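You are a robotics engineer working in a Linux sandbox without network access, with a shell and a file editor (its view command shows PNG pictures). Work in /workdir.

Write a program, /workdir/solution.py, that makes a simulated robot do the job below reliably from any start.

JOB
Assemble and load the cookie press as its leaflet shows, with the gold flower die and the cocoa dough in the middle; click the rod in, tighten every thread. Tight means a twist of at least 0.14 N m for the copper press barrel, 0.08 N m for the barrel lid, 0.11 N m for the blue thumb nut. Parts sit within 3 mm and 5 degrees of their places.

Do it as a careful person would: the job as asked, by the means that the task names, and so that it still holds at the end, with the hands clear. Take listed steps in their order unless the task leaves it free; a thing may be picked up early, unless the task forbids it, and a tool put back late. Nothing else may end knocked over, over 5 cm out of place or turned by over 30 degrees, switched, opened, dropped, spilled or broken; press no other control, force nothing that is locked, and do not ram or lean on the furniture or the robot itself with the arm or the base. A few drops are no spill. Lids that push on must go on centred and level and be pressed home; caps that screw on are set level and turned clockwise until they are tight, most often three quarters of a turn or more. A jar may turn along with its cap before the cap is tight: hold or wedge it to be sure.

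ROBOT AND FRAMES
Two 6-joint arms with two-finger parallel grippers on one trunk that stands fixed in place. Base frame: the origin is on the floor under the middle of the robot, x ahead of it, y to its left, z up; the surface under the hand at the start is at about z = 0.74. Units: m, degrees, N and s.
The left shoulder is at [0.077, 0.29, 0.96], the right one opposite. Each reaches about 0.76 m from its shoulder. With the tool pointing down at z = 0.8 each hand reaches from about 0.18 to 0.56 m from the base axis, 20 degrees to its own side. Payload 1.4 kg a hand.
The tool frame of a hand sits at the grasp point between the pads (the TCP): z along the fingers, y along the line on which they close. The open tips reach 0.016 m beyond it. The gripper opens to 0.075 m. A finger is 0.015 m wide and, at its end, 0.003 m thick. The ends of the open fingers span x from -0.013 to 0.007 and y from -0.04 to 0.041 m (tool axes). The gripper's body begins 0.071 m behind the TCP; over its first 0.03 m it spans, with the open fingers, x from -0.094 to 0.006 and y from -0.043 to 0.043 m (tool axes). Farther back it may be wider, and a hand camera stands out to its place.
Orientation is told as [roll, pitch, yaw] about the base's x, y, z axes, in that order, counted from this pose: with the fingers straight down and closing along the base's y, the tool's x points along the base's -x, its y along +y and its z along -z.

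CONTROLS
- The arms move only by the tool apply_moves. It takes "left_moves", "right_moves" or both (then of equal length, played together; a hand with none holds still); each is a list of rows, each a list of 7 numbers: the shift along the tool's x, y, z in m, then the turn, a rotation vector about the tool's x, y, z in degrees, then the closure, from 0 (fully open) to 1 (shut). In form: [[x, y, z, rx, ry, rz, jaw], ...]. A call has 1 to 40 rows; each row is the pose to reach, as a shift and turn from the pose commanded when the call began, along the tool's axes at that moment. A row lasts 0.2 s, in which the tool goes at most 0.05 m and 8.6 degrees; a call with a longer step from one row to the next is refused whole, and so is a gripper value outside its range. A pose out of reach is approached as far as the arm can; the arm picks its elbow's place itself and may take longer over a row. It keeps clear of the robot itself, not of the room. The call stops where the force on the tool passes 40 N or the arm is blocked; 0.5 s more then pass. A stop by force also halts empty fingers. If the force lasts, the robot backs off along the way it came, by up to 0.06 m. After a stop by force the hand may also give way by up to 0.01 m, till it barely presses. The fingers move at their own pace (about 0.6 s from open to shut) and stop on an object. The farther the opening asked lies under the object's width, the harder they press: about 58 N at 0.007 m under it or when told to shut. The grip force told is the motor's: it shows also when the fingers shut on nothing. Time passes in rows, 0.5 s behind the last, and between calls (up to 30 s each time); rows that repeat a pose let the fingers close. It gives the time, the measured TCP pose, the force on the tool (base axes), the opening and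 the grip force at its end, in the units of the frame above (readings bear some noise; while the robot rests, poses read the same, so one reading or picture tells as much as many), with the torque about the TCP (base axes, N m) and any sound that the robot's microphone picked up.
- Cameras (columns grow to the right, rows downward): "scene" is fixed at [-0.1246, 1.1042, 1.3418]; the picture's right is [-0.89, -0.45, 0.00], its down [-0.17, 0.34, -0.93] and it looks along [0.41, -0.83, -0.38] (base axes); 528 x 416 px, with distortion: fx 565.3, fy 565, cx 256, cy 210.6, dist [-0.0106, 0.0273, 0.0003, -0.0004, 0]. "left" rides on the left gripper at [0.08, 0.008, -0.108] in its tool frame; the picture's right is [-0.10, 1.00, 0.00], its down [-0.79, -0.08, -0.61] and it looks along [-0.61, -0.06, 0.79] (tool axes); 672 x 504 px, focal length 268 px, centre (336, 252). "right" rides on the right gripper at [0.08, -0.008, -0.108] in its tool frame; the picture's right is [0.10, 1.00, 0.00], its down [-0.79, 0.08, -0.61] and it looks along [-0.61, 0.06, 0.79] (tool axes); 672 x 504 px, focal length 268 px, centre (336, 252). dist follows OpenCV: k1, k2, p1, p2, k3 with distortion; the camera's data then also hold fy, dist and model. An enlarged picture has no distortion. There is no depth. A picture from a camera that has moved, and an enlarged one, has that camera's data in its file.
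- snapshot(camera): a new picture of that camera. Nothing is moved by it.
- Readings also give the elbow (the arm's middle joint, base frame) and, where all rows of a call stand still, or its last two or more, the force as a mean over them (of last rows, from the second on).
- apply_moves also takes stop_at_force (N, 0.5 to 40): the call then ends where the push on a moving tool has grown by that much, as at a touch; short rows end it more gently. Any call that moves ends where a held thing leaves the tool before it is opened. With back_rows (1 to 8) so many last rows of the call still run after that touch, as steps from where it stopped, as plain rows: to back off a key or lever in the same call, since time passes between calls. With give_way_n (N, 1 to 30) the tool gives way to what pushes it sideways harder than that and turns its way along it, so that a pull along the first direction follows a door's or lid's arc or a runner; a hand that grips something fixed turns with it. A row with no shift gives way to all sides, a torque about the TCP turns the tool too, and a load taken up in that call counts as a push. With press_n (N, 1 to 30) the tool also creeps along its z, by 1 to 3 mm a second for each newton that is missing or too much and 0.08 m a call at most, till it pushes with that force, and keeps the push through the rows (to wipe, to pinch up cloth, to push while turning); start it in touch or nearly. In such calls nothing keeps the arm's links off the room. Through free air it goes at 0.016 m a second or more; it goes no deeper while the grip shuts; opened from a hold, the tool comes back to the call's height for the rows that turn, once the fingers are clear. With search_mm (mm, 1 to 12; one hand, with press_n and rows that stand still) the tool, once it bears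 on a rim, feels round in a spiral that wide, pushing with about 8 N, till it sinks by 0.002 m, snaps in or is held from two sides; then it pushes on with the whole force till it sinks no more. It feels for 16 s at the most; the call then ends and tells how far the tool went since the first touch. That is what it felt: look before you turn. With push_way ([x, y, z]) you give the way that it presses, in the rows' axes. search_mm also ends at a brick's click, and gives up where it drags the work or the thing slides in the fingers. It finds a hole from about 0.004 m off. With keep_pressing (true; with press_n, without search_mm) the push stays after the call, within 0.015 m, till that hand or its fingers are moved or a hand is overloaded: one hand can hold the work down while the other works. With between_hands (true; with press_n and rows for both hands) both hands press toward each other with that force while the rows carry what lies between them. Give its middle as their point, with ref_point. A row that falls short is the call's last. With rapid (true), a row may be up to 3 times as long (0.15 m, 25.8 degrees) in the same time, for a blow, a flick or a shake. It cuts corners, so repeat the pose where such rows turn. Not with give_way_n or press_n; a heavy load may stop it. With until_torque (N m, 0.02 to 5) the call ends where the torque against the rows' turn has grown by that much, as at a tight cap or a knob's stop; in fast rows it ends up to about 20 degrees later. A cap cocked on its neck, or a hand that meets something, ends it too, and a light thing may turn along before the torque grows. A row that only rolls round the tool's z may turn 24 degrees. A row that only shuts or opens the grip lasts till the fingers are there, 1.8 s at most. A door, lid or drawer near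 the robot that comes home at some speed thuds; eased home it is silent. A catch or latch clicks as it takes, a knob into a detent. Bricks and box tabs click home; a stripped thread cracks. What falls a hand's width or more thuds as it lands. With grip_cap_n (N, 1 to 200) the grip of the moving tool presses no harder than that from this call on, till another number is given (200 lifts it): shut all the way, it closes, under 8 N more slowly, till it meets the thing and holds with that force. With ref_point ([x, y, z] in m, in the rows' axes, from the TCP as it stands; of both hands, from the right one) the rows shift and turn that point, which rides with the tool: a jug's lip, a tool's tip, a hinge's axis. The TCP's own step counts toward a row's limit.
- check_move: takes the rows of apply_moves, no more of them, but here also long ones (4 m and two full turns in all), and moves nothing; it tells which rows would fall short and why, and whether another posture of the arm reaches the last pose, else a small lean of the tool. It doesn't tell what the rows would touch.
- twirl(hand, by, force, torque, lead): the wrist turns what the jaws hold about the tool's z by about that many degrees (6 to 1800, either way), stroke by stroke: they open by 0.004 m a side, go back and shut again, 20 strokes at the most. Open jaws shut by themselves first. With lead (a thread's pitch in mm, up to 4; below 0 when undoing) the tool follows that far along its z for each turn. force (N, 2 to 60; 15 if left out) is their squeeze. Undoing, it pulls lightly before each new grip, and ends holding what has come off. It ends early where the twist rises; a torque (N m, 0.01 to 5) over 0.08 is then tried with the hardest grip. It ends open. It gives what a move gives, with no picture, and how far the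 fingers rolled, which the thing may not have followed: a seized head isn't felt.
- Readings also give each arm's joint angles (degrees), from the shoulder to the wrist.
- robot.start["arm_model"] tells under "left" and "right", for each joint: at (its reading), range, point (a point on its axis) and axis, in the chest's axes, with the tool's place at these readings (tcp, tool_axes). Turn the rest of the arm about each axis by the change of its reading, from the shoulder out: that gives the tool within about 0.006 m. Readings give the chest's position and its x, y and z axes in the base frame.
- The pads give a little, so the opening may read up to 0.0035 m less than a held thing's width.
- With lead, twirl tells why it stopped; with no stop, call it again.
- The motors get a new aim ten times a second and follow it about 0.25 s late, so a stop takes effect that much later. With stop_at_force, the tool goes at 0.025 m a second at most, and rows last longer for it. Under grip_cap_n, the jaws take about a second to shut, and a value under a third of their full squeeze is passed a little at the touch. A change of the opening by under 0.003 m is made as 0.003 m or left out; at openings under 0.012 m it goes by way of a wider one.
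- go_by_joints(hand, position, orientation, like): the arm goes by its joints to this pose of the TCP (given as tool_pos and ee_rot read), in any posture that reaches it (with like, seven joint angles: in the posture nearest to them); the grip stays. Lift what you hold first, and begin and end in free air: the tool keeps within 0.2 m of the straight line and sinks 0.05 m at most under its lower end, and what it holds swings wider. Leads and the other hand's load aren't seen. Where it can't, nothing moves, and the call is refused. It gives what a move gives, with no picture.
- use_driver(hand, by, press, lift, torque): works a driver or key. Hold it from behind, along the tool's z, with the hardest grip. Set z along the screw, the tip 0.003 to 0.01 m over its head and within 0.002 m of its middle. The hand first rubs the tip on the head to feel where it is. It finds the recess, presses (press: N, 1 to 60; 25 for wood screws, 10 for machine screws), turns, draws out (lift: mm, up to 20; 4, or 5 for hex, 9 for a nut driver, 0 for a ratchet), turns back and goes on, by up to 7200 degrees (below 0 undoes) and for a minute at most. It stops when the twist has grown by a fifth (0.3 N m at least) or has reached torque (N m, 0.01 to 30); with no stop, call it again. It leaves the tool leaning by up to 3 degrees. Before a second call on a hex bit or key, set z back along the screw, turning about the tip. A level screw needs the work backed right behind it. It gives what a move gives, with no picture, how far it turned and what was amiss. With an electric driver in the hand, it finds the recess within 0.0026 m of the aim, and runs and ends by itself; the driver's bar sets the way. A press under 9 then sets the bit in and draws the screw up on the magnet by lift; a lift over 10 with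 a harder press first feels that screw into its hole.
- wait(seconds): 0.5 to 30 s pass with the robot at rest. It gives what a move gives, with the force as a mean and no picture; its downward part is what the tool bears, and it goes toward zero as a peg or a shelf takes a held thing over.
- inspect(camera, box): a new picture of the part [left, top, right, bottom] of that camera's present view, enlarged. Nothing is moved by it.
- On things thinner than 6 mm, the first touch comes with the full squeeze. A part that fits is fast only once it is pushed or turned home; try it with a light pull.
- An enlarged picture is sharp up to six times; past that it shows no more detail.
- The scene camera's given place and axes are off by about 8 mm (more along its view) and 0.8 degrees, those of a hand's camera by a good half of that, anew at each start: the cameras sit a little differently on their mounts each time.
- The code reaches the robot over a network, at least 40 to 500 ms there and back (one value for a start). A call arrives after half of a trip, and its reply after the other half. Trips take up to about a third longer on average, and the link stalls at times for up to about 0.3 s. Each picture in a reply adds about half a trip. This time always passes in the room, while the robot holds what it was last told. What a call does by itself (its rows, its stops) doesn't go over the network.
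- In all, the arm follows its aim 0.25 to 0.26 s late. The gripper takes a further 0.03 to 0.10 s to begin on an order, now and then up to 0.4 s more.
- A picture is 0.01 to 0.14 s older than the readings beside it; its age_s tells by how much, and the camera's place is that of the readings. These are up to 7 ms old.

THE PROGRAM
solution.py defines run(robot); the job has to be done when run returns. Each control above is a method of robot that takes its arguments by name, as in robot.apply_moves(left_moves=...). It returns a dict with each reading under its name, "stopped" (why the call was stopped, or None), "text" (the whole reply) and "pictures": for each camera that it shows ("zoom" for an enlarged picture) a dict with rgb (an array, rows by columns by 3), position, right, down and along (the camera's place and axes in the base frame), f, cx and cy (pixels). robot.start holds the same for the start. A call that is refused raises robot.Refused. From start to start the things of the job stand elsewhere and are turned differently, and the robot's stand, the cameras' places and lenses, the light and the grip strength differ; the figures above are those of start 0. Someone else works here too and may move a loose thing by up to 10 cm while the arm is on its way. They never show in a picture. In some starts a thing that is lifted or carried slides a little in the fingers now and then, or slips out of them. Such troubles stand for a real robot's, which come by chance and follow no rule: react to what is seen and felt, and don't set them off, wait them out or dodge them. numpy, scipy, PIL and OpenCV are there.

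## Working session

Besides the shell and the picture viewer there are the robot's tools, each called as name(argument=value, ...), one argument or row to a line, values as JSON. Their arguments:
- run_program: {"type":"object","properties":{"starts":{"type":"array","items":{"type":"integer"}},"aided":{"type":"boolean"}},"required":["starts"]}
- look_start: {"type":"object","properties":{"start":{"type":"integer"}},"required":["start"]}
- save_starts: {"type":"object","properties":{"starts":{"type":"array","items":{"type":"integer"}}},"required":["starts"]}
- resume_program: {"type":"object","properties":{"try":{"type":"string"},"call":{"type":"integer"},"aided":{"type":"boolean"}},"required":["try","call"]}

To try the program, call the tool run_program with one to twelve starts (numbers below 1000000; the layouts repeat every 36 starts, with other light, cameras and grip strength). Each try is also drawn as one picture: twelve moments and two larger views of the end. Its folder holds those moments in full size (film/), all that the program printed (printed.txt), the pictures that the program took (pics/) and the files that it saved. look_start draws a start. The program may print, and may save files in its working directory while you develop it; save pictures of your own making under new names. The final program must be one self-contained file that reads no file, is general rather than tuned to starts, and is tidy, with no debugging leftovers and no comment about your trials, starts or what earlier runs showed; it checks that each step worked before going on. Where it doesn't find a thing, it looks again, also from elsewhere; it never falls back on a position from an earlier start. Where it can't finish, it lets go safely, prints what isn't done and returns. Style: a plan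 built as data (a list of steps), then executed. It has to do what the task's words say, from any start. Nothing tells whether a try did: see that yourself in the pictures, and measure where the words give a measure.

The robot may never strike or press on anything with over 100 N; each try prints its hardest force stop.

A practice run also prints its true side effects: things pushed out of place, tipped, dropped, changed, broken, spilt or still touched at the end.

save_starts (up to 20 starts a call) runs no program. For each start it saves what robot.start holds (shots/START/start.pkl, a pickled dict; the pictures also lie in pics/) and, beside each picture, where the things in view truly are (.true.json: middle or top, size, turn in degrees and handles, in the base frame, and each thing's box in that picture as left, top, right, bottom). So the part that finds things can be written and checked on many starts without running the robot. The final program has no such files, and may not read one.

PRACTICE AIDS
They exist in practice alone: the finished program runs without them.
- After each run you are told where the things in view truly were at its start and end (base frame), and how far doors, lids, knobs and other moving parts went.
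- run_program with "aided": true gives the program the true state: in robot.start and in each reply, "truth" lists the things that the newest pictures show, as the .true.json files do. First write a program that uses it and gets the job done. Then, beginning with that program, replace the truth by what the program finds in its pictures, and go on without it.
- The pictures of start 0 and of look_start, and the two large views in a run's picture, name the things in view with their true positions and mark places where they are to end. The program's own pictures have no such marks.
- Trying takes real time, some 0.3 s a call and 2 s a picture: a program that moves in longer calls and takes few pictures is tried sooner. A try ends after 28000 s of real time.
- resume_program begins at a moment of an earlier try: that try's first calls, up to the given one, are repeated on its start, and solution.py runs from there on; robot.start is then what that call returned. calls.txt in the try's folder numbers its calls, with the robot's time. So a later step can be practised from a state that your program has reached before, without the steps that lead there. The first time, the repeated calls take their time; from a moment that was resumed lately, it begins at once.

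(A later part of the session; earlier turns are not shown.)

```bash
cd /workdir && cat src/job.py
```

```text
PLAN = [
    ("survey", "table"),
    ("stand", "foot"),
    ("insert", "die"),
    ("insert", "barrel"),
    ("screw", "barrel"),
    ("insert", "honey"),
    ("insert", "cocoa"),
    ("insert", "honey"),
    ("insert", "piston"),
    ("insert", "rod"),
    ("click", "rod"),
    ("insert", "lid"),
    ("screw", "lid"),
    ("insert", "handle"),
    ("insert", "nut"),
    ("screw", "nut"),
    ("leave", "press"),
]
ATTEMPTS = 6
DOUGH_BED, DOUGH_STEP = 0.02, 0.0294
PALM_POINT = np.array([-0.026, 0, -0.064])
ROD_LENGTH, TAP_STROKE = 0.094, 0.09
SECOND_TRIES = np.array([(0, 0), (1, 0), (-1, 0), (0, 0), (0.5, 1), (-0.5, -1)]) * 0.0013


class Job:
    """The steps of the plan. Each can be begun again after trouble."""

    def __init__(self, robot):
        self.world = World(robot)
        self.eyes, self.planner, self.hands = Eyes(self.world), Planner(self.world), Hands(self.world)
        self.worker, self.foot, self.levels = None, None, {}

    def do(self, action, name):
        trouble = None
        for _ in range(ATTEMPTS):
            try:
                if trouble:
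                    self.recover(trouble)
                return getattr(self, action)(name)
            except (Trouble, self.world.robot.Refused) as error:
                print(f"{action} {name}: {error}")
                trouble = error
        raise trouble

    def loose(self, name):
        """The part of that name that is still to be put into the press."""
        things = [thing for thing in self.world.things if thing.name == name and thing not in self.world.pressed]
        return max(things, key=lambda thing: (thing.grip is not None, self.world.on_press(thing.middle())))

    def survey(self, _):
        pictures = []
        for arm in self.world.arms:
            if arm.mount is arm.told_mount and not arm.find_mount(arm.adopt(self.world.robot.start["pictures"][arm.side])):
                arm.find_mount(arm.picture())
        for arm in self.world.arms[::-1]:
            pictures += self.eyes.look_round(arm, SURVEY[arm.side])
        missing = self.eyes.take_stock(pictures)
        if missing:
            for arm in self.world.arms[::-1]:
                pictures += self.eyes.look_round(arm, np.array(SURVEY[arm.side]) + [10, -3, 6, -6, 0, -20])
            missing = self.eyes.take_stock(pictures)
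        if missing:
            raise Trouble("not found: " + ", ".join(missing))

    def carrier(self, thing):
        return next((arm for arm in self.world.arms if arm.held is thing), None)

    def put_aside(self, thing, move):
        if not np.isfinite(move.cost):
            raise Trouble(f"neither hand can get at the {thing.name}")
        self.hands.take(thing, move)
        self.hands.set_down(move.arm, move.end)

    def stand(self, name):
        """Put the foot where one hand can work from above and the other reach in from the side."""
        world, planner = self.world, self.planner
        self.foot, world.pressed = world.named(name), []
        self.worker, in_the_way = planner.choose_site()
        for thing in in_the_way:
            anywhere = [(np.zeros(len(PARTS[thing.name].grasps)), PARTS[thing.name].grasps)] * 2
            self.put_aside(thing, planner.detour(thing, self.worker, anywhere))
        if np.linalg.norm((self.foot.T[:3, 3] - planner.site)[:2]) > 0.012:
            ends = planner.each_arm(planner.handling, self.foot, pose(planner.site))
            move = planner.best_move(self.foot, planner.each_arm(planner.handling, self.foot, self.foot.T), ends)
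            if not np.isfinite(move.cost):
                self.put_aside(self.foot, planner.detour(self.foot, self.worker, ends))
                move = planner.best_move(self.foot, planner.each_arm(planner.handling, self.foot, self.foot.T), ends)
            self.put_aside(self.foot, move)
        world.pressed = [self.foot]

    def entries(self, thing):
        """Poses in which a part can go into the press; the handle has to fit the square, and leave the rod free to be held."""
        entry = pose(apply(self.foot.T, PARTS[thing.name].entry * UP))
        if thing.name != "handle":
            return entry @ TURNS
        ends = spun(entry, azimuth(self.world.named("rod").T[:3, 0]) + np.arange(0, 360, 90))
        costs = []
        for end in ends[:2]:
            self.world.things.append(Thing("handle", shifted(end, (PARTS["handle"].rest - PARTS["handle"].entry) * UP)))
            costs.append(self.planner.hold(self.worker, self.foot.T[:3, 3], self.world.pressed + [thing])[0])
            self.world.things.pop()
        return ends[np.tile(np.array(costs) <= min(costs) + 2, 2)]

    def fetch(self, thing):
        """Take a part in a grasp in which it can go into the press, by way of a free spot if that is easier."""
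        planner = self.planner
        ends = planner.each_arm(planner.fitting, thing, self.entries(thing))
        for last in (False, True):
            move = planner.best_move(thing, planner.each_arm(planner.handling, thing, thing.T), ends)
            aside = Move(np.inf) if last or move.cost < 7 or thing.name == "rod" else planner.detour(thing, self.worker, ends)
            if np.isfinite(move.cost) and move.cost <= aside.cost:
                return self.hands.take(thing, move)
            self.put_aside(thing, aside)

    def line_up(self, arm, thing):
        """Look at the press past the held part. Gives the part's poses at its entry and where it is let go."""
        world, hands, part = self.world, self.hands, PARTS[thing.name]
        ends = self.entries(thing)
        over = max(world.top() - ends[0, 2, 3], 0) + 0.008
        tools = ends @ inv(thing.grip)
        costs = self.planner.awkwardness(arm, tools, over, arm.width, [thing] + world.pressed)
        views = np.array([[shifted(tool, over * UP + part.view[0] * np.cross(tool[:3, 1], UP) + side * part.view[1] * tool[:3, 1])
                           for side in (1, -1)] for tool in tools])
        costs = costs[:, None] + 0.3 * self.planner.awkwardness(arm, views, 0, arm.width, [thing] + world.pressed)
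        if not np.isfinite(costs.min()):
            raise Trouble(f"the {thing.name} cannot be put in as it is held")
        best = np.unravel_index(costs.argmin(), costs.shape)
        hands.approach(arm, views[best], 0)
        hands.feel(arm)
        hands.spot(arm, self.foot, least=0.3)
        axes, target = ends[best[0], :3, :3], self.foot
        if thing.name in ("rod", "lid", "handle", "nut"):
            target = world.named("piston" if thing.name == "rod" else "rod")
            hands.spot(arm, target, np.array([0.0015, 0.0015, 0.001, 0.015, 0.015, 0.3]), 0.25)
        if thing.name == "handle":
            self.read_square(arm, target)
            axes = rot(UP * wrap(angle_about(UP, axes[:, 0], target.T[:3, 0]), math.pi / 2)) @ axes
        level = apply(inv(target.T), self.foot.T[:3, 3])[2]
        entry = pose(apply(target.T, (level + max(part.entry, 0.21 * (thing.name == "lid"))) * UP), axes)
        entry[2, 3] = self.foot.T[2, 3] + part.entry
        base = self.foot if thing.name == "lid" else target
        end = pose([*apply(base.T, (part.release[0] + (base is target) * level) * UP)[:2], self.foot.T[2, 3] + part.release[0]], axes)
        arm.slide(shifted(entry, over * UP) @ inv(thing.grip), speed=0.012)
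        return entry, end

    def read_square(self, arm, rod):
        """Measure how the square on the rod is turned."""
        square, body = Thing("square", rod.T, [SQUARE]), rod.body
        rod.body = [solid for solid in body if solid[0] is not SQUARE]
        picture = self.hands.close_up(arm, square, 0.012)
        fits = [self.world.find(picture, square, [0.0003] * 3 + [0.002, 0.002, 0.2], guess=T, count=1) for T in spun(rod.T, range(0, 90, 15))]
        rod.body = body
        fit = max(filter(None, fits), key=lambda fit: fit.support, default=None)
        if fit:
            rod.T = pose(rod.T[:3, 3], fit.T[:3, :3])

    def insert(self, name):
        """Put a part into the press."""
        world, hands, part = self.world, self.hands, PARTS[name]
        thing = self.loose(name)
        if not self.carrier(thing):
            if world.on_press(thing.middle()) and self.in_place(thing):
                return
            self.fetch(thing)
        arm = self.carrier(thing)
        for shift in SECOND_TRIES:
            entry, end = self.line_up(arm, thing)
            shift = shift[0] * np.cross(arm.tool[:3, 1], UP) + shift[1] * arm.tool[:3, 1]
            hands.bring(arm, shifted(entry, shift + 0.003 * UP))
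            hands.feel(arm)
            hands.bring(arm, shifted(entry, shift), 0.0006)
            reached = hands.lower(arm, shifted(entry, shift), shifted(end, shift), 0.002 if part.entry > 0.21 or name == "rod" else 0.003)
            if reached - self.foot.T[2, 3] < part.release[1]:
                break
            hands.rise(arm, world.top() + 0.008 - reached)
        else:
            raise Trouble(f"the {name} does not go in")
        hands.let_go(arm, 0.03 if name == "piston" else min(part.opening + 0.006, 0.075))
        thing.T = pose([*end[:2, 3], self.foot.T[2, 3] + self.rest_height(thing)], end[:3, :3])
        lowest = apply(arm.tool, [0, 0, 0.016])[2]
        hands.rise(arm, max(world.top(), thing.corners()[:, 2].max()) + 0.012 - lowest)
        if not self.in_place(thing, arm):
            raise Lost(thing, "in its place")

    def rest_height(self, thing):
        return PARTS[thing.name].rest or DOUGH_BED + DOUGH_STEP * sum(PARTS[other.name].force is None for other in self.world.pressed)

    def peer(self, aside, turn):
        """Bring the working hand's camera over the press, at a distance from its axis."""
        arm, axis = self.worker, self.foot.T[:3, 3] * [1, 1, 0]
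        yaws = azimuth(axis - arm.base) + turn + np.arange(-30, 31, 15)
        tools = np.array([pose(axis + (0.08 - aside) * heading(yaw) + (self.world.top() + 0.035) * UP, hand_axes(yaw, -lean))
                          for yaw in yaws for lean in (0, 15, 30)])
        costs = self.planner.awkwardness(arm, tools, 0, 0.075)
        if np.isfinite(costs.min()):
            self.hands.approach(arm, tools[costs.argmin()], 0, 0.075)
        return arm

    def in_place(self, thing, arm=None):
        """Look, if need be from several sides, whether a part lies where it should in the press; if so it belongs to it from now on."""
        world, brittle, before = self.world, PARTS[thing.name].force is None, thing.T
        world.pressed.append(thing)
        height = self.rest_height(thing) - DOUGH_STEP * brittle
        thing.T = upright(before, apply(self.foot.T, height * UP))
        views = [(0.012, 0), (0.012, 60), (0.012, -60)] if brittle else [(0.07, 0), (0.07, 70), (0.05, -70)]
        for view in ([None] if arm and not brittle else []) + views:
            eye = self.peer(*view) if view else arm
            try:
                self.hands.spot(eye, self.foot, least=0.3)
                self.hands.spot(eye, thing, PERCHED, 0.35)
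            except Lost:
                continue
            at = inv(self.foot.T) @ thing.T
            if abs(at[2, 3] - height) < (0.008 if brittle else 0.003) and np.linalg.norm(at[:2, 3]) < 0.004 and tilt(at) < (9 if brittle else 4.5):
                return True
        world.pressed.remove(thing)
        return False

    def click(self, name):
        """Tap the rod home with the palm, from a little nearer each time; a lasting push would crush the dough."""
        world, hands, arm = self.world, self.hands, self.worker
        rod = world.named(name)
        if not world.heard("snap"):
            tools = pose(apply(rod.T, ROD_LENGTH * UP)) @ TURNS @ pose(axes=FINGERS_DOWN) @ pose(-PALM_POINT)
            costs = self.planner.awkwardness(arm, tools, TAP_STROKE, 0.05, world.pressed)
            if not np.isfinite(costs.min()):
                raise Trouble("the hand cannot get over the rod")
            hands.approach(arm, tools[costs.argmin()], TAP_STROKE, 0.05)
            hands.spot(arm, self.foot, least=0.3)
            hands.spot(arm, rod, PERCHED, 0.3)
            touch = pose([*apply(rod.T, ROD_LENGTH * UP)[:2], self.foot.T[2, 3] + PARTS[name].rest + ROD_LENGTH], tools[costs.argmin(), :3, :3])
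            for height in np.arange(0.068, 0.042, -0.0015):
                arm.slide(shifted(touch, height * UP) @ pose(-PALM_POINT), within=0.0015, point=PALM_POINT)
                arm.flick(TAP_STROKE)
                if arm.stopped or world.heard("snap") or world.heard("crash"):
                    break
            hands.rise(arm, (touch[2, 3] + TAP_STROKE) - apply(arm.tool, PALM_POINT)[2])
        if not world.heard("snap"):
            raise Trouble("the rod did not click")
        rod.T = shifted(rod.T, -0.002 * UP)

    def hold_rod(self):
        """Take hold of the rod under the handle with the other hand, so that it cannot turn with the nut."""
        world, hands, rod = self.world, self.hands, self.world.named("rod")
        holder = world.other(self.worker)
        cost, tool = self.planner.hold(self.worker, self.foot.T[:3, 3], [self.foot, rod, world.named("piston")])
        if not np.isfinite(cost):
            raise Trouble("the other hand cannot reach the rod")
        hands.approach(holder, tool @ pose([0, 0, -0.06]), 0, PARTS["rod"].opening)
        for back, spread in ((0.025, 1.3 * ON_TABLE), (0, NEARBY)):
            hands.spot(holder, self.foot, spread, 0.3)
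            goal = pose(apply(self.foot.T, 0.16 * UP), tool[:3, :3]) @ pose([0, 0, -0.006 - back])
            holder.slide(goal, within=0.001 + back / 10, point=PAD)
        holder.anchored = True
        hands.shut(holder, rod, FULL_GRIP)
        return holder.q

    def release_rod(self):
        holder = self.world.other(self.worker)
        if holder.anchored:
            holder.set_jaw(PARTS["rod"].opening)
            holder.slide(holder.tool @ pose([0, 0, -0.06]))
            holder.anchored = False

    def screw(self, name):
        """Run a part down its thread stroke by stroke and tighten it, pushing so that the foot cannot turn along."""
        world, hands, arm = self.world, self.hands, self.worker
        thing, part, thread = world.named(name), PARTS[name], THREADS[name]
        other = self.hold_rod() if name == "nut" else None
        yaws = self.planner.sweep(arm, thing, thing.T[:3, 3], other)
        if len(yaws) < 8:
            raise Trouble(f"there is no room to turn the {name}")
        grasps = spun(np.eye(4), yaws) @ thread.grasp
        tools = pose(thing.T[:3, 3] + 0.026 * UP) @ grasps
        best = self.planner.awkwardness(arm, tools, 0, part.opening, world.pressed).argmin()
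        above, grasp = tools[best], grasps[best]
        hands.approach(arm, above, 0, part.opening)
        self.levels.setdefault(name, self.level(arm, thing))
        arm.slide(pose(thing.T[:3, 3]) @ grasp)
        sweep, stiff, tight = yaws[0] - yaws[-1], False, False
        while not tight:
            left = 360 * thread.turns - 40 - thing.screwed
            if left < -400:
                raise Trouble(f"the {name} does not get tight")
            if left > 20 and not stiff:
                stroke = min(left, sweep)
                grip = hands.turn_to(arm, thing, yaws[0] - (sweep - stroke) / 2)
                angles = np.linspace(0, stroke, int(stroke / (45 if thread.push else 110)) + 2)[1:]
                stiff = hands.twist(arm, thing, grip, angles, thread.push, 0.6 * thread.twist) is not None
            else:
                stroke = min(70, sweep)
                grip = hands.turn_to(arm, thing, yaws[0] - (sweep - stroke) / 2)
                twist = hands.twist(arm, thing, grip, np.arange(5, stroke + 1, 5), 1.3 * thread.push, thread.twist)
                stiff, tight = False, twist is not None and twist > thread.twist
            arm.set_jaw(part.opening)
        hands.rise(arm, above[2, 3] - arm.tool[2, 3])
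        arm.slide(above, speed=0.02)
        self.release_rod()
        if self.levels[name] - self.level(arm, thing) < part.rest - thread.seat - 0.0025:
            raise Trouble(f"the {name} is not screwed home")
        thing.T = self.foot.T @ pose(thread.seat * UP)
        if name != "nut":
            self.foot.body.append((thing.body[0][0], pose(thread.seat * UP)))
            world.things.remove(thing)
            world.pressed.remove(thing)

    def level(self, arm, thing):
        """Measure how high a part sits on the press."""
        self.hands.spot(arm, self.foot, least=0.3)
        self.hands.spot(arm, thing, PERCHED, 0.3)
        return (inv(self.foot.T) @ thing.T)[2, 3]

    def leave(self, _):
        for arm in self.world.arms:
            self.world.park(arm)

    def recover(self, trouble):
        """Get the hands clear, put down what cannot be used as it is held, and look for what is lost."""
        world, hands = self.world, self.hands
        lost = trouble.thing if isinstance(trouble, Lost) else None
        for arm in sorted(world.arms, key=lambda arm: arm.anchored):
            if arm.anchored:
                self.release_rod()
                continue
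            if arm.held and (arm.held is lost or not hands.holds(arm)):
                lost = arm.held
                hands.let_go(arm, PARTS[lost.name].opening)
            elif not arm.held and arm.jaw > 0.99:
                arm.set_jaw(min(arm.width + 0.016, 0.075))
            low = min(apply(arm.tool, [0, 0, 0.016])[2], arm.held.corners(world.pose_of(arm.held))[:, 2].min() if arm.held else 9)
            near = world.pressed and np.linalg.norm((arm.tool - self.foot.T)[:2, 3]) < 0.07
            if low < (world.top() + 0.008 if near else TABLE + 0.05):
                hands.rise(arm, (world.top() + 0.012 if near else TABLE + 0.055) - low)
        if lost:
            self.find_again(lost)
        for arm in world.arms:
            if arm.held and not lost and arm.held.name != "rod":
                self.put_back(arm)

    def put_back(self, arm):
        thing = arm.held
        lies = np.array([T @ turn for T in self.planner.lies(thing, self.worker) for turn in TURNS])
        costs = self.planner.awkwardness(arm, lies @ inv(thing.grip), PARTS[thing.name].rise, opening_for(thing)) if len(lies) else [np.inf]
        if np.isfinite(min(costs)):
            self.hands.set_down(arm, lies[np.argmin(costs)])

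    def find_again(self, thing):
        world = self.world
        if thing in world.pressed:
            self.eyes.look_for(self.foot)
        elif thing.name == "rod":
            holder = world.named("rod holder")
            if self.eyes.look_for(holder):
                thing.T = shifted(holder.T, 0.008 * UP)
        elif not self.eyes.look_for(thing) and not world.on_press(thing.middle()):
            raise Lost(thing, "to be seen anywhere")

    def give_up(self):
        """Leave nothing in the hands, and the hands clear."""
        for step in (lambda: self.recover(Trouble()), lambda: self.leave(None)):
            try:
                step()
            except (Trouble, self.world.robot.Refused) as error:
                print(f"while letting go: {error}")


def run(robot):
    job = Job(robot)
    for count, (action, name) in enumerate(PLAN):
        try:
            job.do(action, name)
        except (Trouble, robot.Refused):
            job.give_up()
            print("Not done: " + ", ".join(" ".join(step) for step in PLAN[count:]))
            return
    print("The cookie press is assembled and loaded.")
```

```bash
cd /workdir && cat src/parts.py src/world.py
```

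```text
SPINS = np.arange(0, 360, 15)
TURNS = spun(np.eye(4), SPINS)


def top_grasps(tip, leans):
    """Tool poses in an upright part's frame, with the lowest corner of the fingers at the height tip."""
    grasps = []
    for lean in leans:
        axes = hand_axes(0, -lean)
        pad = np.array([0.001 + 0.003 * math.sin(math.radians(lean)), 0, 0.012])
        grasps.append(pose([*-(axes @ pad)[:2], tip - (FINGER[:4] @ axes[2]).min() / 1000], axes))
    return np.array(grasps)


def wall_grasps(leans):
    """Tool poses across the barrel's wall, as high as its collar and the palm allow."""
    pad = spatial.ConvexHull(FINGER[:, [0, 2]] / 1000).equations
    collar = np.array([(x, 0, 0.099) for x in np.linspace(-0.011, 0.011, 5)])
    grasps = []
    for lean in leans:
        for flip in (0, math.pi):
            axes = hand_axes(0, -lean) @ rot(flip * UP)
            for height in (0.072, 0.064, 0.056, 0.048):
                grasp = pose(height * UP - 0.001 * axes[:, 2], axes)
                beside = (apply(inv(grasp), collar)[:, [0, 2]] @ pad[:, :2].T + pad[:, 2]).max(1).min()
                if beside > 0.004 and apply(inv(grasp), BARREL.corners)[:, 2].min() > -0.06:
                    grasps.append(grasp)
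                    break
    return np.array(grasps)


class Part:
    """How a part is handled. Lengths are given in mm, and heights are those of its bottom in the press.

    width, tip, force: where and how hard the fingers hold it (no force: it is brittle). lean: how far the hand may lean
    at the press. view: from how far ahead and aside the hand looks at the press. entry: where the part is lined up.
    release: between which heights it is let go. rest: where it then comes to lie."""

    def __init__(self, shapes, width, tip, force, lean=0, view=(0, 0), entry=0, release=(0, 0), rest=0, rise=30, grasps=None):
        self.shapes, self.force = shapes, force
        self.width, self.tip, self.entry, self.rest, self.rise = np.array([width, tip, entry, rest, rise]) / 1000
        self.view, self.release = np.array([view, release]) / 1000
        self.opening = min(self.width + 0.016, 0.075)
        self.grasps = top_grasps(self.tip, (-10, 0, 10, 20, 27, 34, 40, 45, 50)) if grasps is None else grasps
        self.fit = np.degrees(np.arccos(-self.grasps[:, 2, 2])) < lean + 0.5
        self.turns, self.askew = np.array([TURNS] * len(self.grasps)), np.zeros(len(TURNS))


class Bar(Part):
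    """A part that is not round. It can be taken by an end too, and swings into line when the fingers close on it askew."""

    def __init__(self, *arguments):
        super().__init__(*arguments)
        pivots = [np.eye(4)] * len(self.grasps) + [pose([-0.028, 0, 0])] * 4
        self.grasps = np.array(pivots) @ np.vstack([self.grasps, self.grasps[-4:]])
        self.fit = np.r_[self.fit, [False] * 4]
        angles = np.arange(-45, 46, 15)
        self.turns = np.array([[end @ turn @ inv(pivot) for end in spun(np.eye(4), (0, 180)) for turn in spun(pivot, angles)]
                               for pivot in pivots])
        self.askew = np.tile(np.abs(angles), 2)


class Thread:
    """A thread: its pitch and the seat of its part in mm, its turns, and the grasp, grip, push and twist that it is tightened with."""

    def __init__(self, pitch, seat, turns, tip, lean, force, push, twist):
        self.pitch, self.seat, self.turns, self.force, self.push, self.twist = pitch / 1000, seat / 1000, turns, force, push, twist
        self.grasp = top_grasps(tip / 1000, [lean])[0]


PARTS = {
    "foot": Part([FOOT], 57, 19, 30),
    "die": Part([DIE], 47, 2.5, 20, 20, (0, 60), 36.5, (30.5, 35), 17),
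    "barrel": Part([BARREL], 48, 103.5, FULL_GRIP, 62, (0, 75), 36.5, (25, 34), 30, 50, wall_grasps(range(30, 141, 10))),
    "honey": Part([DOUGH], 39, 16, None, 34, (0, 50), 141, (124, 131)),
    "cocoa": Part([DOUGH], 39, 16, None, 34, (0, 50), 141, (124, 131)),
    "piston": Part([PISTON], 18, 15, 25, 20, (0, 50), 141, (120, 130), 108.2),
    "rod": Part([SHAFT, SQUARE, STUD], 10, 45, FULL_GRIP, 50, (0, 15), 138, (123, 128.5), 121, 50),
    "lid": Part([LID], 56.4, 7, 30, 27, (40, 0), 204, (126, 134.5), 131),
    "handle": Bar([HANDLE], 20, 2.5, 30, 27, (0, 28), 216.5, (194, 198.5), 191),
    "nut": Part([NUT], 25.4, 5, 25, 27, (28, 0), 216.5, (206, 211.7), 209.7),
}
THREADS = {
    "barrel": Thread(3, 23.8, 2, 103.5, 0, 40, 12, 0.25),
    "lid": Thread(3, 124.5, 2, 5, -10, 40, 12, 0.2),
    "nut": Thread(1, 203.5, 6, 5, 0, 22, 0, 0.2),
}
STANDS = {"plate": [PLATE], "rod holder": [ROD_HOLDER], "die holder": [DIE_HOLDER], "other die": [DIE], "shelf": [SHELF]}
SHAPES = {**STANDS, **{name: part.shapes for name, part in PARTS.items()}}
BEDS = {"honey": {"plate": 0.0037}, "cocoa": {"plate": 0.0037}, "die": {"die holder": 0.02}, "die holder": {"die": 0, "other die": 0},
        "plate": {"honey": 0, "cocoa": 0}, "rod holder": {"rod": 0}}
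WHOLE_PRESS = [Turned([(0, 0), (40, 0), (29, 16), (29, 147), (0, 147)], [], []), Turned([(0, 0), (12, 0), (12, 215), (0, 215)], [], [])]


LIFTS = np.radians([(0, -8, 0, 4, 0, 0), (0, -8, -8, 12, 0, 0), (0, -18, 0, 6, 0, 0), (0, -18, -14, 20, 0, 0), (0, -30, 0, 5, 0, 0),
                    (0, -30, -20, 20, 0, 0), (0, -45, -10, 10, 0, 0)])


class Thing:
    """Something on the table: a list of (shape, pose) pairs and the pose T of the whole."""

    def __init__(self, name, T=None, shapes=None):
        self.name, self.T = name, T
        self.body = [(shape, np.eye(4)) for shape in shapes or SHAPES[name]]
        self.grip, self.screwed = None, 0.0

    def solids(self, T=None):
        T = self.T if T is None else T
        return [(shape, T @ at) for shape, at in self.body]

    def corners(self, T=None):
        return np.vstack([apply(at, shape.corners) for shape, at in self.solids(T)])

    def middle(self, T=None):
        corners = self.corners(T)
        return (corners.min(0) + corners.max(0)) / 2

    def distance(self, points):
        return np.min([shape.distance(apply(inv(at), points)) for shape, at in self.solids()], 0)


class World:
    """What the robot knows of the table, and moves that keep clear of it."""

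    def __init__(self, robot):
        self.robot = robot
        self.left, self.right = self.arms = [Arm(robot, "left"), Arm(robot, "right")]
        self.things, self.pressed = [], []
        self.shelf = Thing("shelf", np.eye(4))
        self.table = None

    def named(self, name):
        return next(thing for thing in self.things if thing.name == name)

    def heard(self, sound):
        return any(sound in arm.heard for arm in self.arms)

    def on_press(self, point):
        return bool(self.pressed) and np.linalg.norm((point - self.pressed[0].T[:3, 3])[:2]) < 0.03

    def top(self):
        """How high the press reaches."""
        return max(thing.corners()[:, 2].max() for thing in self.pressed)

    def move(self, thing, T):
        """Note a thing's new pose; the foot takes along what is built on it."""
        for rider in self.pressed[1:] if thing.name == "foot" else []:
            rider.T = T @ inv(thing.T) @ rider.T
        thing.T = T

    def inside(self, points):
        """How far the points lie within the table's outline."""
        return -(points[..., :2] @ self.table[:, :2].T + self.table[:, 2]).max(-1)

    def ground(self, thing, point):
        """The height above the table at which a thing would stand at a point."""
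        for bed in self.standing():
            if bed.name in BEDS.get(thing.name, ()) and bed.distance(np.r_[point[:2], TABLE + 0.002]) < 0:
                return BEDS[thing.name][bed.name]
        return 0.0

    def other(self, arm):
        return self.right if arm is self.left else self.left

    def standing(self):
        return [thing for thing in self.things if thing.T is not None and thing.grip is None]

    def clearance(self, arm, q, width=None, ignore=(), alone=False):
        """Least distance of the arm from everything else for each posture in q; alone leaves out its load and the other arm."""
        centres, radii = arm.balls(q, width)
        room = np.minimum((centres[..., 2] - radii - TABLE + 0.006).min(-1),
                          (self.shelf.distance(centres[..., :-8, :]) - radii[:-8]).min(-1))
        if not alone:
            room = np.minimum(room, self.apart(arm, q, width, self.other(arm).q) - 0.005)
        if arm.held and not alone:
            tool = arm.chain.forward(q)
            corners = np.einsum("...ij,nj->...ni", tool[..., :3, :3], arm.held.corners(arm.held.grip)) + tool[..., None, :3, 3]
            room = np.minimum(room, corners[..., 2].min(-1) - TABLE + 0.01)
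            centres, radii = np.concatenate([centres, corners], -2), np.r_[radii, np.zeros(corners.shape[-2])]
        for thing in self.standing():
            corners = thing.corners()
            near = np.all((centres > corners.min(0) - 0.08) & (centres < corners.max(0) + 0.08), -1)
            if thing not in ignore and near.any():
                distance = np.full(near.shape, 0.08)
                distance[near] = thing.distance(centres[near])
                room = np.minimum(room, (distance - radii).min(-1))
        return room

    def apart(self, arm, q, width, others):
        """Least distance of the arm from the other one, whose joint angles are given."""
        (mine, radii), (theirs, sizes) = arm.balls(q, width), self.other(arm).balls(others)
        distance = np.linalg.norm(mine[..., radii > 0.003, None, :] - theirs[sizes > 0.003], axis=-1)
        return (distance - radii[radii > 0.003, None] - sizes[sizes > 0.003]).min((-1, -2))

    def ways_up(self, arm, q):
        """Joint paths that lift the hand from a posture, the lowest first: straight up, or by raising the arm."""
        ways = [np.array([q, np.clip(q + lift, arm.chain.low + 0.03, arm.chain.high - 0.03)]) for lift in LIFTS]
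        path, room = arm.chain.solve(np.array([shifted(arm.chain.forward(q), height * UP) for height in np.arange(1, 9) * 0.03]))
        ways += [np.vstack([q, path[:count]]) for count in (2, 4, 6, 8) if room[:count].min() > 0.03]
        return [q[None]] + sorted(ways, key=lambda way: arm.chain.forward(way[-1])[2, 3])

    def travel(self, arm, goal, speed=0.035):
        """Go to a pose by the joints, rising over whatever is in the way."""
        end, room = arm.chain.solve(goal)
        if room < -0.02:
            raise Trouble(f"the {arm.side} arm cannot reach there")
        ends = self.clearance(arm, np.array([arm.q, end]))
        ups, downs = self.ways_up(arm, arm.q), self.ways_up(arm, end)
        best = np.inf, None
        for a, b in sorted(np.ndindex(len(ups), len(downs)), key=lambda ab: (max(ab), sum(ab))):
            via = np.vstack([ups[a], downs[b][::-1]])
            path = np.vstack([np.linspace(p, n, int(np.abs(n - p).max() / 0.035) + 2)[1:] for p, n in zip(via, via[1:])])
            at = arm.chain.forward(path)[:, :3, 3]
            gone = np.cumsum(np.linalg.norm(np.diff(at, axis=0, prepend=[arm.tool[:3, 3]]), axis=1))
            wanted = np.minimum(np.minimum(ends[0] + 0.15 * gone, ends[1] + 0.15 * (gone[-1] - gone)) - 0.002, 0.022)
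            clear = self.clearance(arm, path)
            if clear.min() > min(*ends, 0.006) - 0.003 and (wanted - clear).max() < best[0]:
                best = (wanted - clear).max(), path
            if best[0] <= 0:
                break
        if best[1] is None:
            raise Trouble(f"the {arm.side} arm has no free way")
        if arm.adrift and ends[0] > 0.012:
            arm.regain_aim()
        arm.follow(best[1], speed if best[0] < 0.008 else speed / 2)
        arm.expect_free()
        if arm.adrift and ends[1] > 0.012:
            arm.regain_aim()
            arm.follow([end], speed)

    def park(self, arm):
        goal = pose(arm.base + 0.25 * heading(25 * arm.sign) + 0.98 * UP, hand_axes(25 * arm.sign))
        if gap(arm.tool, goal)[0] > 0.03:
            self.travel(arm, goal)

    def covers(self, picture, thing):
        """Solids that may hide a part of the thing, in the camera's frame."""
        back = inv(picture.T)
        pixels = picture.project(apply(back, thing.corners(self.pose_of(thing))))
        found = list(picture.hand)
        for other in self.things:
            if other is not thing and other.T is not None:
                for shape, T in other.solids(back @ self.pose_of(other)):
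                    theirs = picture.project(apply(T, shape.corners))
                    if np.all(theirs.max(0) > pixels.min(0) - 8) and np.all(theirs.min(0) < pixels.max(0) + 8):
                        found.append((shape, T))
        other = self.other(picture.arm)
        return found + [(shape, back @ T) for shape, T in other.hand_solids() + self.shelf.solids()]

    def pose_of(self, thing):
        for arm in self.arms:
            if arm.held is thing:
                thing.T = arm.tool @ thing.grip
        return thing.T

    def find(self, picture, thing, spread, axes=np.eye(3), guess=None, count=3):
        """Fit a thing near where it should be; spread is along and about the axes. The fit's T is in the base frame."""
        guess = self.pose_of(thing) if guess is None else guess
        back = inv(picture.T)
        fit = locate(picture, thing.body, back @ guess, back @ pose(thing.middle(guess), axes), spread,
                     self.covers(picture, thing), count)
        if fit:
            fit.T = picture.T @ fit.T
        return fit

    def calibrate(self, sightings, pictures):
        """Joint offsets, the arms' stands and the things' places from sightings: (picture, thing, its middle in the camera's frame)."""
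        things = list({id(thing): thing for _, thing, _ in sightings}.values())
        which = np.array([things.index(thing) for _, thing, _ in sightings])
        side = np.array([self.arms.index(picture.arm) for picture, _, _ in sightings])
        readings = np.array([picture.reading for picture, _, _ in sightings])
        seen = np.array([point for _, _, point in sightings])
        middles = np.array([thing.middle() for thing in things])
        sizes = np.array([np.ptp(thing.corners(), axis=0).max() for thing in things])[which]
        far = np.linalg.norm(seen, axis=1)
        doubt = np.tile([0.035] * 6 + [0.003] * 3 + [0.006] * 2 + [0.004] * 3, 2)

        def errors(x):
            places = middles + np.c_[x[28:].reshape(-1, 2), np.zeros(len(things))]
            miss = np.zeros(seen.shape)
            for k, arm in enumerate(self.arms):
                offsets, chain, mount = arm.corrected(x[14 * k:14 * k + 14])
                T = chain.forward(readings[side == k] + offsets) @ mount
                miss[side == k] = np.einsum("nji,nj->ni", T[:, :3, :3], places[which[side == k]] - T[:, :3, 3]) - seen[side == k]
            deep = np.sum(miss * seen, 1) / far
            across = (miss - deep[:, None] * seen / far[:, None]) / (0.0005 + 0.002 * far[:, None])
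            return np.r_[across.ravel(), deep / (0.001 + 0.0015 * far ** 2 / sizes)], x[:28] / doubt

        x = np.r_[self.left.errors, self.right.errors, np.zeros(2 * len(things))]
        for scale in (20, 5, 2, 1.5):
            weights = 1 / np.sqrt(1 + (errors(x)[0] / scale) ** 2)
            x = optimize.least_squares(lambda x: np.concatenate([e * w for e, w in zip(errors(x), (weights, 1))]), x,
                                       x_scale=0.01, max_nfev=8).x
        for arm, found in zip(self.arms, x[:28].reshape(2, 14)):
            arm.errors = found
            arm.offsets, arm.chain, arm.mount = arm.corrected(found)
        for thing, shift in zip(things, x[28:].reshape(-1, 2)):
            thing.T = shifted(thing.T, [*shift, 0])
        for picture in pictures:
            picture.arm.place(picture)
```

```bash
cd /workdir && cat src/eyes.py src/planner.py
```

```text
SURVEY = {
    "left": [(2, 14, 76, 71, 101, -87), (60, -7, 109, 74, 119, -69), (13, 2, 91, 80, 92, -13), (12, 23, 65, 81, 83, -13),
             (38, -6, 85, 81, 98, 21), (-3, 8, 88, 77, 81, 34), (22, -10, 101, 81, 87, 39), (40, 11, 85, 80, 94, 73),
             (3, 20, 61, 80, 74, 83), (10, 46, 58, 76, 90, 55), (45, 45, 58, 76, 100, -40), (-11, 45, 60, 80, 75, -80)],
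    "right": [(45, 1, 101, 51, 112, -82), (62, 8, 82, 64, 114, -80), (20, 11, 72, 78, 87, -47), (37, 20, 69, 76, 88, -16),
              (41, 37, 41, 81, 76, 37), (34, 28, 60, 81, 66, 50), (39, 18, 76, 79, 80, 50), (13, 9, 88, 70, 60, 53),
              (58, 20, 66, 74, 90, 54), (35, 46, 58, 76, 90, 55), (57, 45, 58, 76, 100, -40), (22, 45, 60, 80, 75, -80)],
}
FROM_AFAR = np.array([0.003, 0.003, 0.0015, 0.01, 0.01, 0.12])
DIE_SEATS = [pose([x, 0, 0.02]) for x in (-0.08, 0, 0.08)]


class Eyes:
    """Finding the things on the table."""

    def __init__(self, world):
        self.world = world

    def look_round(self, arm, postures):
        pictures = []
        self.world.park(self.world.other(arm))
        for q in np.radians(postures):
            if not arm.held:
                arm.open_on_the_way(0.075)
            if self.world.clearance(arm, q[None])[0] > 0.03:
                self.world.travel(arm, arm.chain.forward(q))
                pictures.append(arm.picture())
        return pictures

    def landmark(self, thing, pictures):
        """Sightings of a thing in pictures whose poses are still some degrees off: those on which most of them agree."""
        found = []
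        for picture in pictures:
            for T, score in patches([picture], LOOKS[thing.name], 2):
                way = T[:3, 3] - picture.T[:3, 3]
                side = unit(np.cross(way, UP))
                thing.T = T
                fit = self.world.find(picture, thing, [0.004, 0.004, 0.06 * np.linalg.norm(way), 0.04, 0.04, 0.04],
                                      np.array([side, np.cross(unit(way), side), unit(way)]).T, count=2)
                if fit and fit.support > 0.55:
                    found.append((picture, fit, score * (fit.support - 0.5)))
        thing.T = None
        if not found:
            return []
        places = np.array([fit.T[:2, 3] for _, fit, _ in found])
        near = spatial.distance.cdist(places, places) < 0.045
        agreed = near[np.argmax(near @ [weight for _, _, weight in found])]
        thing.T = pose([*np.median(places[agreed], 0), TABLE])
        return [(picture, thing, apply(inv(picture.T), thing.middle(fit.T))) for (picture, fit, _), ok in zip(found, agreed) if ok]

    def fits(self, thing, T, pictures, count):
        """Fits of a thing, put at T, in the pictures that show that place best."""
        i, j = np.rint((T[:2, 3] - GRID[0, 0]) / CELL).astype(int).clip(8, np.array(GRID.shape[:2]) - 9)
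        weights = [from_above(picture, 0.012)[1][i - 8:i + 9, j - 8:j + 9].min() for picture in pictures]
        thing.T = T
        found = [(pictures[k], self.world.find(pictures[k], thing, FROM_AFAR, count=1))
                 for k in np.argsort(weights)[::-1][:count] if weights[k] > 0]
        return [(picture, fit) for picture, fit in found if fit]

    def search(self, thing, pictures, near=None):
        """Find a thing by its colour and check it by its edges; near is a place and a distance to keep to."""
        look, before = LOOKS[thing.name], thing.T
        taken = [other for other in self.world.standing() if other is not thing and other.name not in BEDS.get(thing.name, ())
                 and not (thing.name == "foot" and other in self.world.pressed)]
        best = 0.55, None
        for T, score in patches(pictures, look, 10, near):
            if any(other.distance(T[:3, 3] + look.height * UP) < 0.004 for other in taken):
                continue
            for lie in look.lies:
                guess = shifted(T @ lie, self.world.ground(thing, T[:3, 3]) * UP)
                found = [fit for _, fit in self.fits(thing, guess, pictures, 5)]
                merit = np.mean([fit.merit for fit in found] or 0) + 0.2 * score
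                if merit > best[0]:
                    turn = np.median([rotvec(fit.T[:3, :3] @ guess[:3, :3].T)[2] for fit in found])
                    shift = np.median([thing.middle(fit.T) for fit in found], 0) - thing.middle(guess)
                    best = merit, shifted(turned(guess, turn * UP, thing.middle(guess)), shift * [1, 1, 0])
            if best[0] > 0.88:
                break
        thing.T = before
        if best[1] is not None:
            self.world.move(thing, best[1])
        return best[1] is not None

    def look_for(self, thing):
        """Find a thing again, from those postures first that look at where it was."""
        last, pictures = thing.middle(), []

        def askance(arm, posture):
            seen = apply(inv(arm.chain.forward(np.radians(posture)) @ arm.mount), last)
            return np.linalg.norm(seen[:2]) / max(seen[2], 0.01) + 4 * np.linalg.norm(seen)

        views = {arm: sorted(SURVEY[arm.side], key=lambda posture: askance(arm, posture)) for arm in self.world.arms}
        first, second = sorted(views, key=lambda arm: (bool(arm.held), askance(arm, views[arm][0])))
        for arm, postures, near in ((first, views[first][:4], (last, 0.14)), (first, views[first][4:], (last, 0.25)),
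                                    (second, views[second], None)):
            pictures += self.look_round(arm, postures)
            if pictures and self.search(thing, pictures, near):
                return True
        return False

    def take_stock(self, pictures):
        """Calibrate the arms and find everything in the pictures. Gives the names of what is missing."""
        world = self.world
        world.things = [Thing(name) for name in ("foot", "lid", "nut")]
        sightings = [sighting for thing in world.things for sighting in self.landmark(thing, pictures)]
        if len(sightings) < 8:
            return ["foot"]
        world.calibrate(sightings, pictures)
        world.things, missing = [], []
        for name in ("die holder", "plate", "cocoa", "honey", "honey", "foot", "lid", "nut", "barrel", "rod holder", "handle", "piston"):
            thing = Thing(name)
            if name == "die holder":
                thing.body += [(DIE, seat) for seat in DIE_SEATS]
            bed = [other for other in world.things if other.name in BEDS.get(name, ())]
            if not self.search(thing, pictures, (bed[0].T[:3, 3], 0.075) if bed else None):
                missing.append(name)
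                continue
            world.things.append(thing)
            if name == "die holder":
                self.sort_dies(thing, pictures)
            if name == "rod holder":
                world.things.append(Thing("rod", shifted(thing.T, 0.008 * UP)))
        marks = [thing for thing in world.things if thing.name not in ("rod", "barrel", "plate", "die holder")]
        world.calibrate([(picture, thing, apply(inv(picture.T), thing.middle(fit.T))) for thing in marks
                         for picture, fit in self.fits(thing, thing.T, pictures, 24) if fit.support > 0.55], pictures)
        for thing in world.things:
            if thing.name in ("barrel", "plate", "die holder"):
                self.search(thing, pictures, (thing.middle(), 0.03))
        if not missing:
            world.named("rod").T[:2, 3] = world.named("rod holder").T[:2, 3]
        self.map_table(pictures)
        return missing

    def sort_dies(self, holder, pictures):
        gold = colour_map(pictures, LOOKS["die"].height, LOOKS["die"].colour)[0]
        seats = [holder.T @ seat for seat in DIE_SEATS]
        seats.sort(key=lambda T: -gold[np.linalg.norm(GRID - T[:2, 3], axis=-1) < 0.02].mean())
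        holder.body = holder.body[:1]
        self.world.things += [Thing(name, T) for name, T in zip(("die", "other die", "other die"), seats)]

    def map_table(self, pictures):
        """The table's outline, and blocks for whatever else stands on it: a large one is the leaflet, leaning back."""
        share, weight = colour_map(pictures, 0.0, bare)
        free = cv2.morphologyEx(np.uint8(share > 0.5), cv2.MORPH_OPEN, np.ones((5, 5)))
        labels, _ = ndimage.label(free)
        top = labels == np.argmax(np.bincount(labels[labels > 0]))
        self.world.table = spatial.ConvexHull(GRID[top]).equations
        known = np.zeros(top.shape, np.uint8)
        for thing in self.world.things:
            cv2.fillConvexPoly(known, cv2.convexHull(np.int32((thing.corners()[:, :2] - GRID[0, 0]) / CELL)[:, ::-1].copy()), 1)
        rest = (share < 0.3) & (weight > 0.05) & (self.world.inside(GRID) > 0.006) & (cv2.dilate(known, np.ones((7, 7))) == 0)
        labels, count = ndimage.label(cv2.morphologyEx(np.uint8(rest), cv2.MORPH_OPEN, np.ones((9, 9))))
        for cells in (GRID[labels == k + 1] for k in range(count)):
            plan = cells[spatial.ConvexHull(cells).vertices] * 1000
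            height = 265 if np.ptp(cells[:, 1]) > 0.25 and len(cells) * CELL ** 2 > 0.025 else 45
            corners = np.vstack([np.c_[plan, np.zeros(len(plan))], np.c_[plan + [0.55 * height, 0], np.full(len(plan), height)]])
            self.world.things.append(Thing("clutter", pose(TABLE * UP), [Block(corners)]))


SHAFT_HOLDS = np.array([pose(0.16 * UP, hand_axes(yaw, -lean)) @ pose([0, 0, -0.006]) for yaw in range(0, 360, 10) for lean in (86, 92)])


def azimuth(way):
    return math.degrees(math.atan2(way[1], way[0]))


class Move:
    """One way to carry a part: the arm, the part's pose as it is taken, the grasp, and the pose that it is brought to."""

    def __init__(self, cost, arm=None, start=None, grasp=None, end=None):
        self.cost, self.arm, self.start, self.grasp, self.end = cost, arm, start, grasp, end


class Planner:
    """Chooses arms, grasps and places."""

    def __init__(self, world):
        self.world = world
        self.site = None

    def awkwardness(self, arm, tools, rise, width, ignore=()):
        """A cost for each tool pose; infinite where it, or the pose that much above it, is out of the question."""
        flat = tools.reshape(-1, 4, 4)
        both = np.stack([flat, flat + pose(rise * UP) - np.eye(4)])
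        q, room = arm.chain.solve(both)
        room = room.min(0)
        cost = np.full(len(flat), np.inf)
        fit = np.flatnonzero((room > 0.05) & (flat[:, 2, 2] < 0.1))
        if len(fit):
            clear = self.world.clearance(arm, q[:, fit], width, ignore=ignore, alone=True).min(0)
            lean = np.degrees(np.arccos(-flat[fit, 2, 2].clip(-1, 1)))
            camera = (both[1, fit] @ arm.mount)[:, 0, 3]
            cost[fit] = np.where(clear > 0.003, (lean / 20) ** 2 + 0.02 / np.maximum(clear, 0.001) + 0.15 / room[fit]
                                 + 0.3 * q[0, fit, 5] ** 2 + 0.7 * (q[0, fit, 4] - math.pi / 2) ** 2
                                 + 100 * np.maximum(0.18 - camera, 0), np.inf)
        return cost.reshape(tools.shape[:-2])

    def handling(self, arm, thing, T):
        """For each of the part's grasps: the cost of holding it at T, and the turn of T about its own axis that is best for that."""
        part = PARTS[thing.name]
        poses = T @ part.turns
        ignore = [thing] + (self.world.pressed if self.world.on_press(thing.middle(T)) else [])
        cost = self.awkwardness(arm, poses @ part.grasps[:, None], part.rise, opening_for(thing), ignore) + part.askew / 10
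        return cost.min(1), poses[np.arange(len(poses)), cost.argmin(1)]

    def fitting(self, arm, thing, ends):
        """For each of the part's grasps: the cost of putting it into the press, and the best of the poses at its entry."""
        part = PARTS[thing.name]
        rise = max(self.world.top() - ends[0, 2, 3], 0) + 0.012
        cost = self.awkwardness(arm, ends @ part.grasps[:, None], rise, part.opening, [thing] + self.world.pressed)
        cost[~part.fit] = np.inf
        return cost.min(1), ends[cost.argmin(1)]

    def best_move(self, thing, starts, ends):
        """The cheapest pairing of what handling or fitting gave for each arm."""
        moves = [Move(here[k] + there[k], arm, start[k], grasp, end[k])
                 for arm, (here, start), (there, end) in zip(self.world.arms, starts, ends)
                 for k, grasp in enumerate(PARTS[thing.name].grasps)]
        return min(moves, key=lambda move: move.cost)

    def each_arm(self, method, *arguments):
        return [method(arm, *arguments) for arm in self.world.arms]

    def free_spots(self, thing, obstacles, margin, spacing):
        points = GRID[::spacing, ::spacing].reshape(-1, 2)
        points = np.c_[points, np.full(len(points), TABLE + 0.003)]
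        room = np.min([other.distance(points) for other in obstacles if other is not thing], 0)
        return points[(self.world.inside(points) > margin + 0.015) & (room > margin)] - 0.003 * UP

    def lies(self, thing, worker):
        """Poses on free spots of the table, handy for the working arm, in which a part can be left."""
        half = {"barrel": 0.03, "handle": 0.03}.get(thing.name, thing.body[0][0].radius)
        spots = self.free_spots(thing, self.world.standing(), half + 0.018, 6)
        spots = spots[np.linalg.norm(spots - self.site, axis=1) > 0.09 + half]
        far = [np.linalg.norm(spots - arm.base, axis=1) for arm in (worker, self.world.other(worker))]
        order, chosen = np.argsort(np.abs(far[0] - 0.4) + np.maximum(far[1] - 0.48, 0) * 0.5), []
        for spot in spots[order]:
            if len(chosen) < 14 and all(np.linalg.norm(spot - other) > 0.035 for other in chosen):
                chosen.append(spot)
        if thing.name not in ("barrel", "handle"):
            return [pose(spot) for spot in chosen]
        flat = LOOKS[thing.name].lies[0]
        found = [T @ flat for spot in chosen for T in spun(pose(spot), azimuth(worker.base - spot) + np.arange(-90, 91, 30))]
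        others = [other for other in self.world.standing() if other is not thing]
        return [T for T in found if min(other.distance(thing.corners(T)).min() for other in others) > 0.012
                and self.world.inside(thing.corners(T)).min() > 0.025]

    def detour(self, thing, worker, ends):
        """The best move to a free spot from which the part can then be brought to the ends; its cost counts both legs."""
        starts, best = self.each_arm(self.handling, thing, thing.T), Move(np.inf)
        for lie in self.lies(thing, worker):
            there = self.each_arm(self.handling, thing, lie)
            move = self.best_move(thing, starts, there)
            move.cost = 3.5 + 0.3 * move.cost + self.best_move(thing, there, ends).cost
            best = min(best, move, key=lambda move: move.cost)
        return best

    def sweep(self, arm, thing, point, other=None):
        """The widest range of yaws, clockwise, through which a hand can turn a part at a point.

        other gives the joint angles of the other arm if it is near."""
        yaws = azimuth(point - arm.base) + np.arange(140, -141, -5)
        q, room = arm.chain.solve(spun(pose(point), yaws) @ THREADS[thing.name].grasp)
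        width = PARTS[thing.name].opening
        ignore = [thing] + [near for near in self.world.standing() if np.linalg.norm((near.middle() - point)[:2]) < 0.03]
        good = (room > 0.12) & (self.world.clearance(arm, q, width, ignore=ignore, alone=True) > 0.012)
        if other is not None:
            good &= self.world.apart(arm, q, width, other) > 0.012
        runs, count = ndimage.label(good)
        return yaws[runs == np.argmax(np.bincount(runs[good]))] if count else yaws[:0]

    def hold(self, worker, point, ignore):
        """The cost and the pose of the best hold that the other hand can take of the rod while the nut is screwed on."""
        holder, nut = self.world.other(worker), self.world.named("nut")
        tools = pose(point) @ SHAFT_HOLDS
        q, room = holder.chain.solve(np.stack([tools @ pose([0, 0, -back]) for back in (0, 0.02, 0.06)]))
        best = np.inf, None
        for k in np.flatnonzero(room.min(0) > 0.06):
            clear = self.world.clearance(holder, q[:, k], PARTS["rod"].opening, ignore=ignore, alone=True).min()
            strokes = self.sweep(worker, nut, point + PARTS["nut"].rest * UP, q[0, k]) if clear > 0.005 else []
            if len(strokes) > 10:
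                cost = 80 / len(strokes) + 0.15 / room[:, k].min() + 0.01 / clear + 0.7 * (q[0, k, 4] - math.pi / 2) ** 2
                best = min(best, (cost, tools[k]), key=lambda entry: entry[0])
        return best

    def reach(self, thing, worker, parts, site=None):
        """The cost of taking a part when its turn comes: with those before it gone, and the press at the site if one is given.

        The rod cannot be put down on the way, so the same hand has to get it into the press."""
        world, now = self.world, self.world.things
        world.things = [other for other in now if other.name != "foot" and other not in parts[:parts.index(thing)]]
        if site is not None:
            world.things.append(Thing("press", pose(site), [FOOT] if thing.name in ("die", "barrel") else WHOLE_PRESS))
        costs = []
        for arm in world.arms:
            cost = self.handling(arm, thing, thing.T)[0]
            if thing.name == "rod" and site is not None:
                ends = pose(site + PARTS["rod"].entry * UP) @ TURNS @ PARTS["rod"].grasps[:, None]
                cost = cost + self.awkwardness(arm, ends, 0.02, 0.02, world.things[-1:]).min(1) - 4 * (arm is not worker)
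            costs.append(cost.min() + 4 * (arm is not worker))
        world.things = now
        return min(*costs, np.inf if thing.name == "rod" and site is not None else 60)

    def choose_site(self):
        """Where the press is built, by which arm, and the parts that have to be cleared away from there first."""
        world = self.world
        foot = world.named("foot")
        parts = [thing for name in list(PARTS)[1:] for thing in world.things if thing.name == name]
        loose = [thing for thing in parts if thing.name in ("barrel", "piston", "lid", "handle", "nut")]
        spots = self.free_spots(foot, [thing for thing in world.things if thing not in loose], 0.052, 4)
        crowd = sum(np.clip((0.1 - thing.distance(spots + 0.005 * UP)) / 0.03, 0, 1.5) for thing in loose)
        ranked = []
        for worker in world.arms:
            far = [np.linalg.norm((spots - arm.base)[:, :2], axis=1) for arm in (worker, world.other(worker))]
            cost = ((far[0] - 0.3) / 0.035) ** 2 + (np.maximum(0.54 - far[1], 0) / 0.03) ** 2 + (np.maximum(far[1] - 0.68, 0) / 0.03) ** 2
            cost += np.maximum(0.3 - spots[:, 0], 0) / 0.03 + np.maximum(0.08 - world.inside(spots), 0) / 0.02
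            ranked += [(own + crowding, own, worker, spot) for own, crowding, spot in zip(cost, crowd, spots) if own < 12]
        unhindered = {(thing, arm): self.reach(thing, arm, parts) for thing in parts for arm in {entry[2] for entry in ranked}}
        best, tried = (np.inf,), []
        for _, cost, worker, spot in sorted(ranked, key=lambda entry: entry[0]):
            if len(tried) >= 14 and np.isfinite(best[0]) or any(np.linalg.norm(spot - other) < 0.02 for other in tried):
                continue
            tried.append(spot)
            cost += self.hold(worker, spot, loose + [foot])[0]
            cost += 0.3 * self.awkwardness(worker, spun(pose(spot), SPINS) @ PARTS["foot"].grasps[1], 0.03, 0.073, loose + [foot]).min()
            in_the_way = []
            for thing in parts if np.isfinite(cost) else []:
                reach = self.reach(thing, worker, parts, spot)
                if thing in loose and (reach > unhindered[thing, worker] + 5 or thing.distance(spot + 0.005 * UP) < 0.062):
                    in_the_way.append(thing)
                cost += 0.4 * (unhindered[thing, worker] + 6 if thing in in_the_way else reach)
            best = min(best, (cost, spot, worker, in_the_way), key=lambda entry: entry[0])
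        if not np.isfinite(best[0]):
            raise Trouble("there is no room to build the press")
        self.site = best[1]
        return best[2:]


def opening_for(thing):
    return 0.06 if thing.name == "handle" else PARTS[thing.name].opening
```

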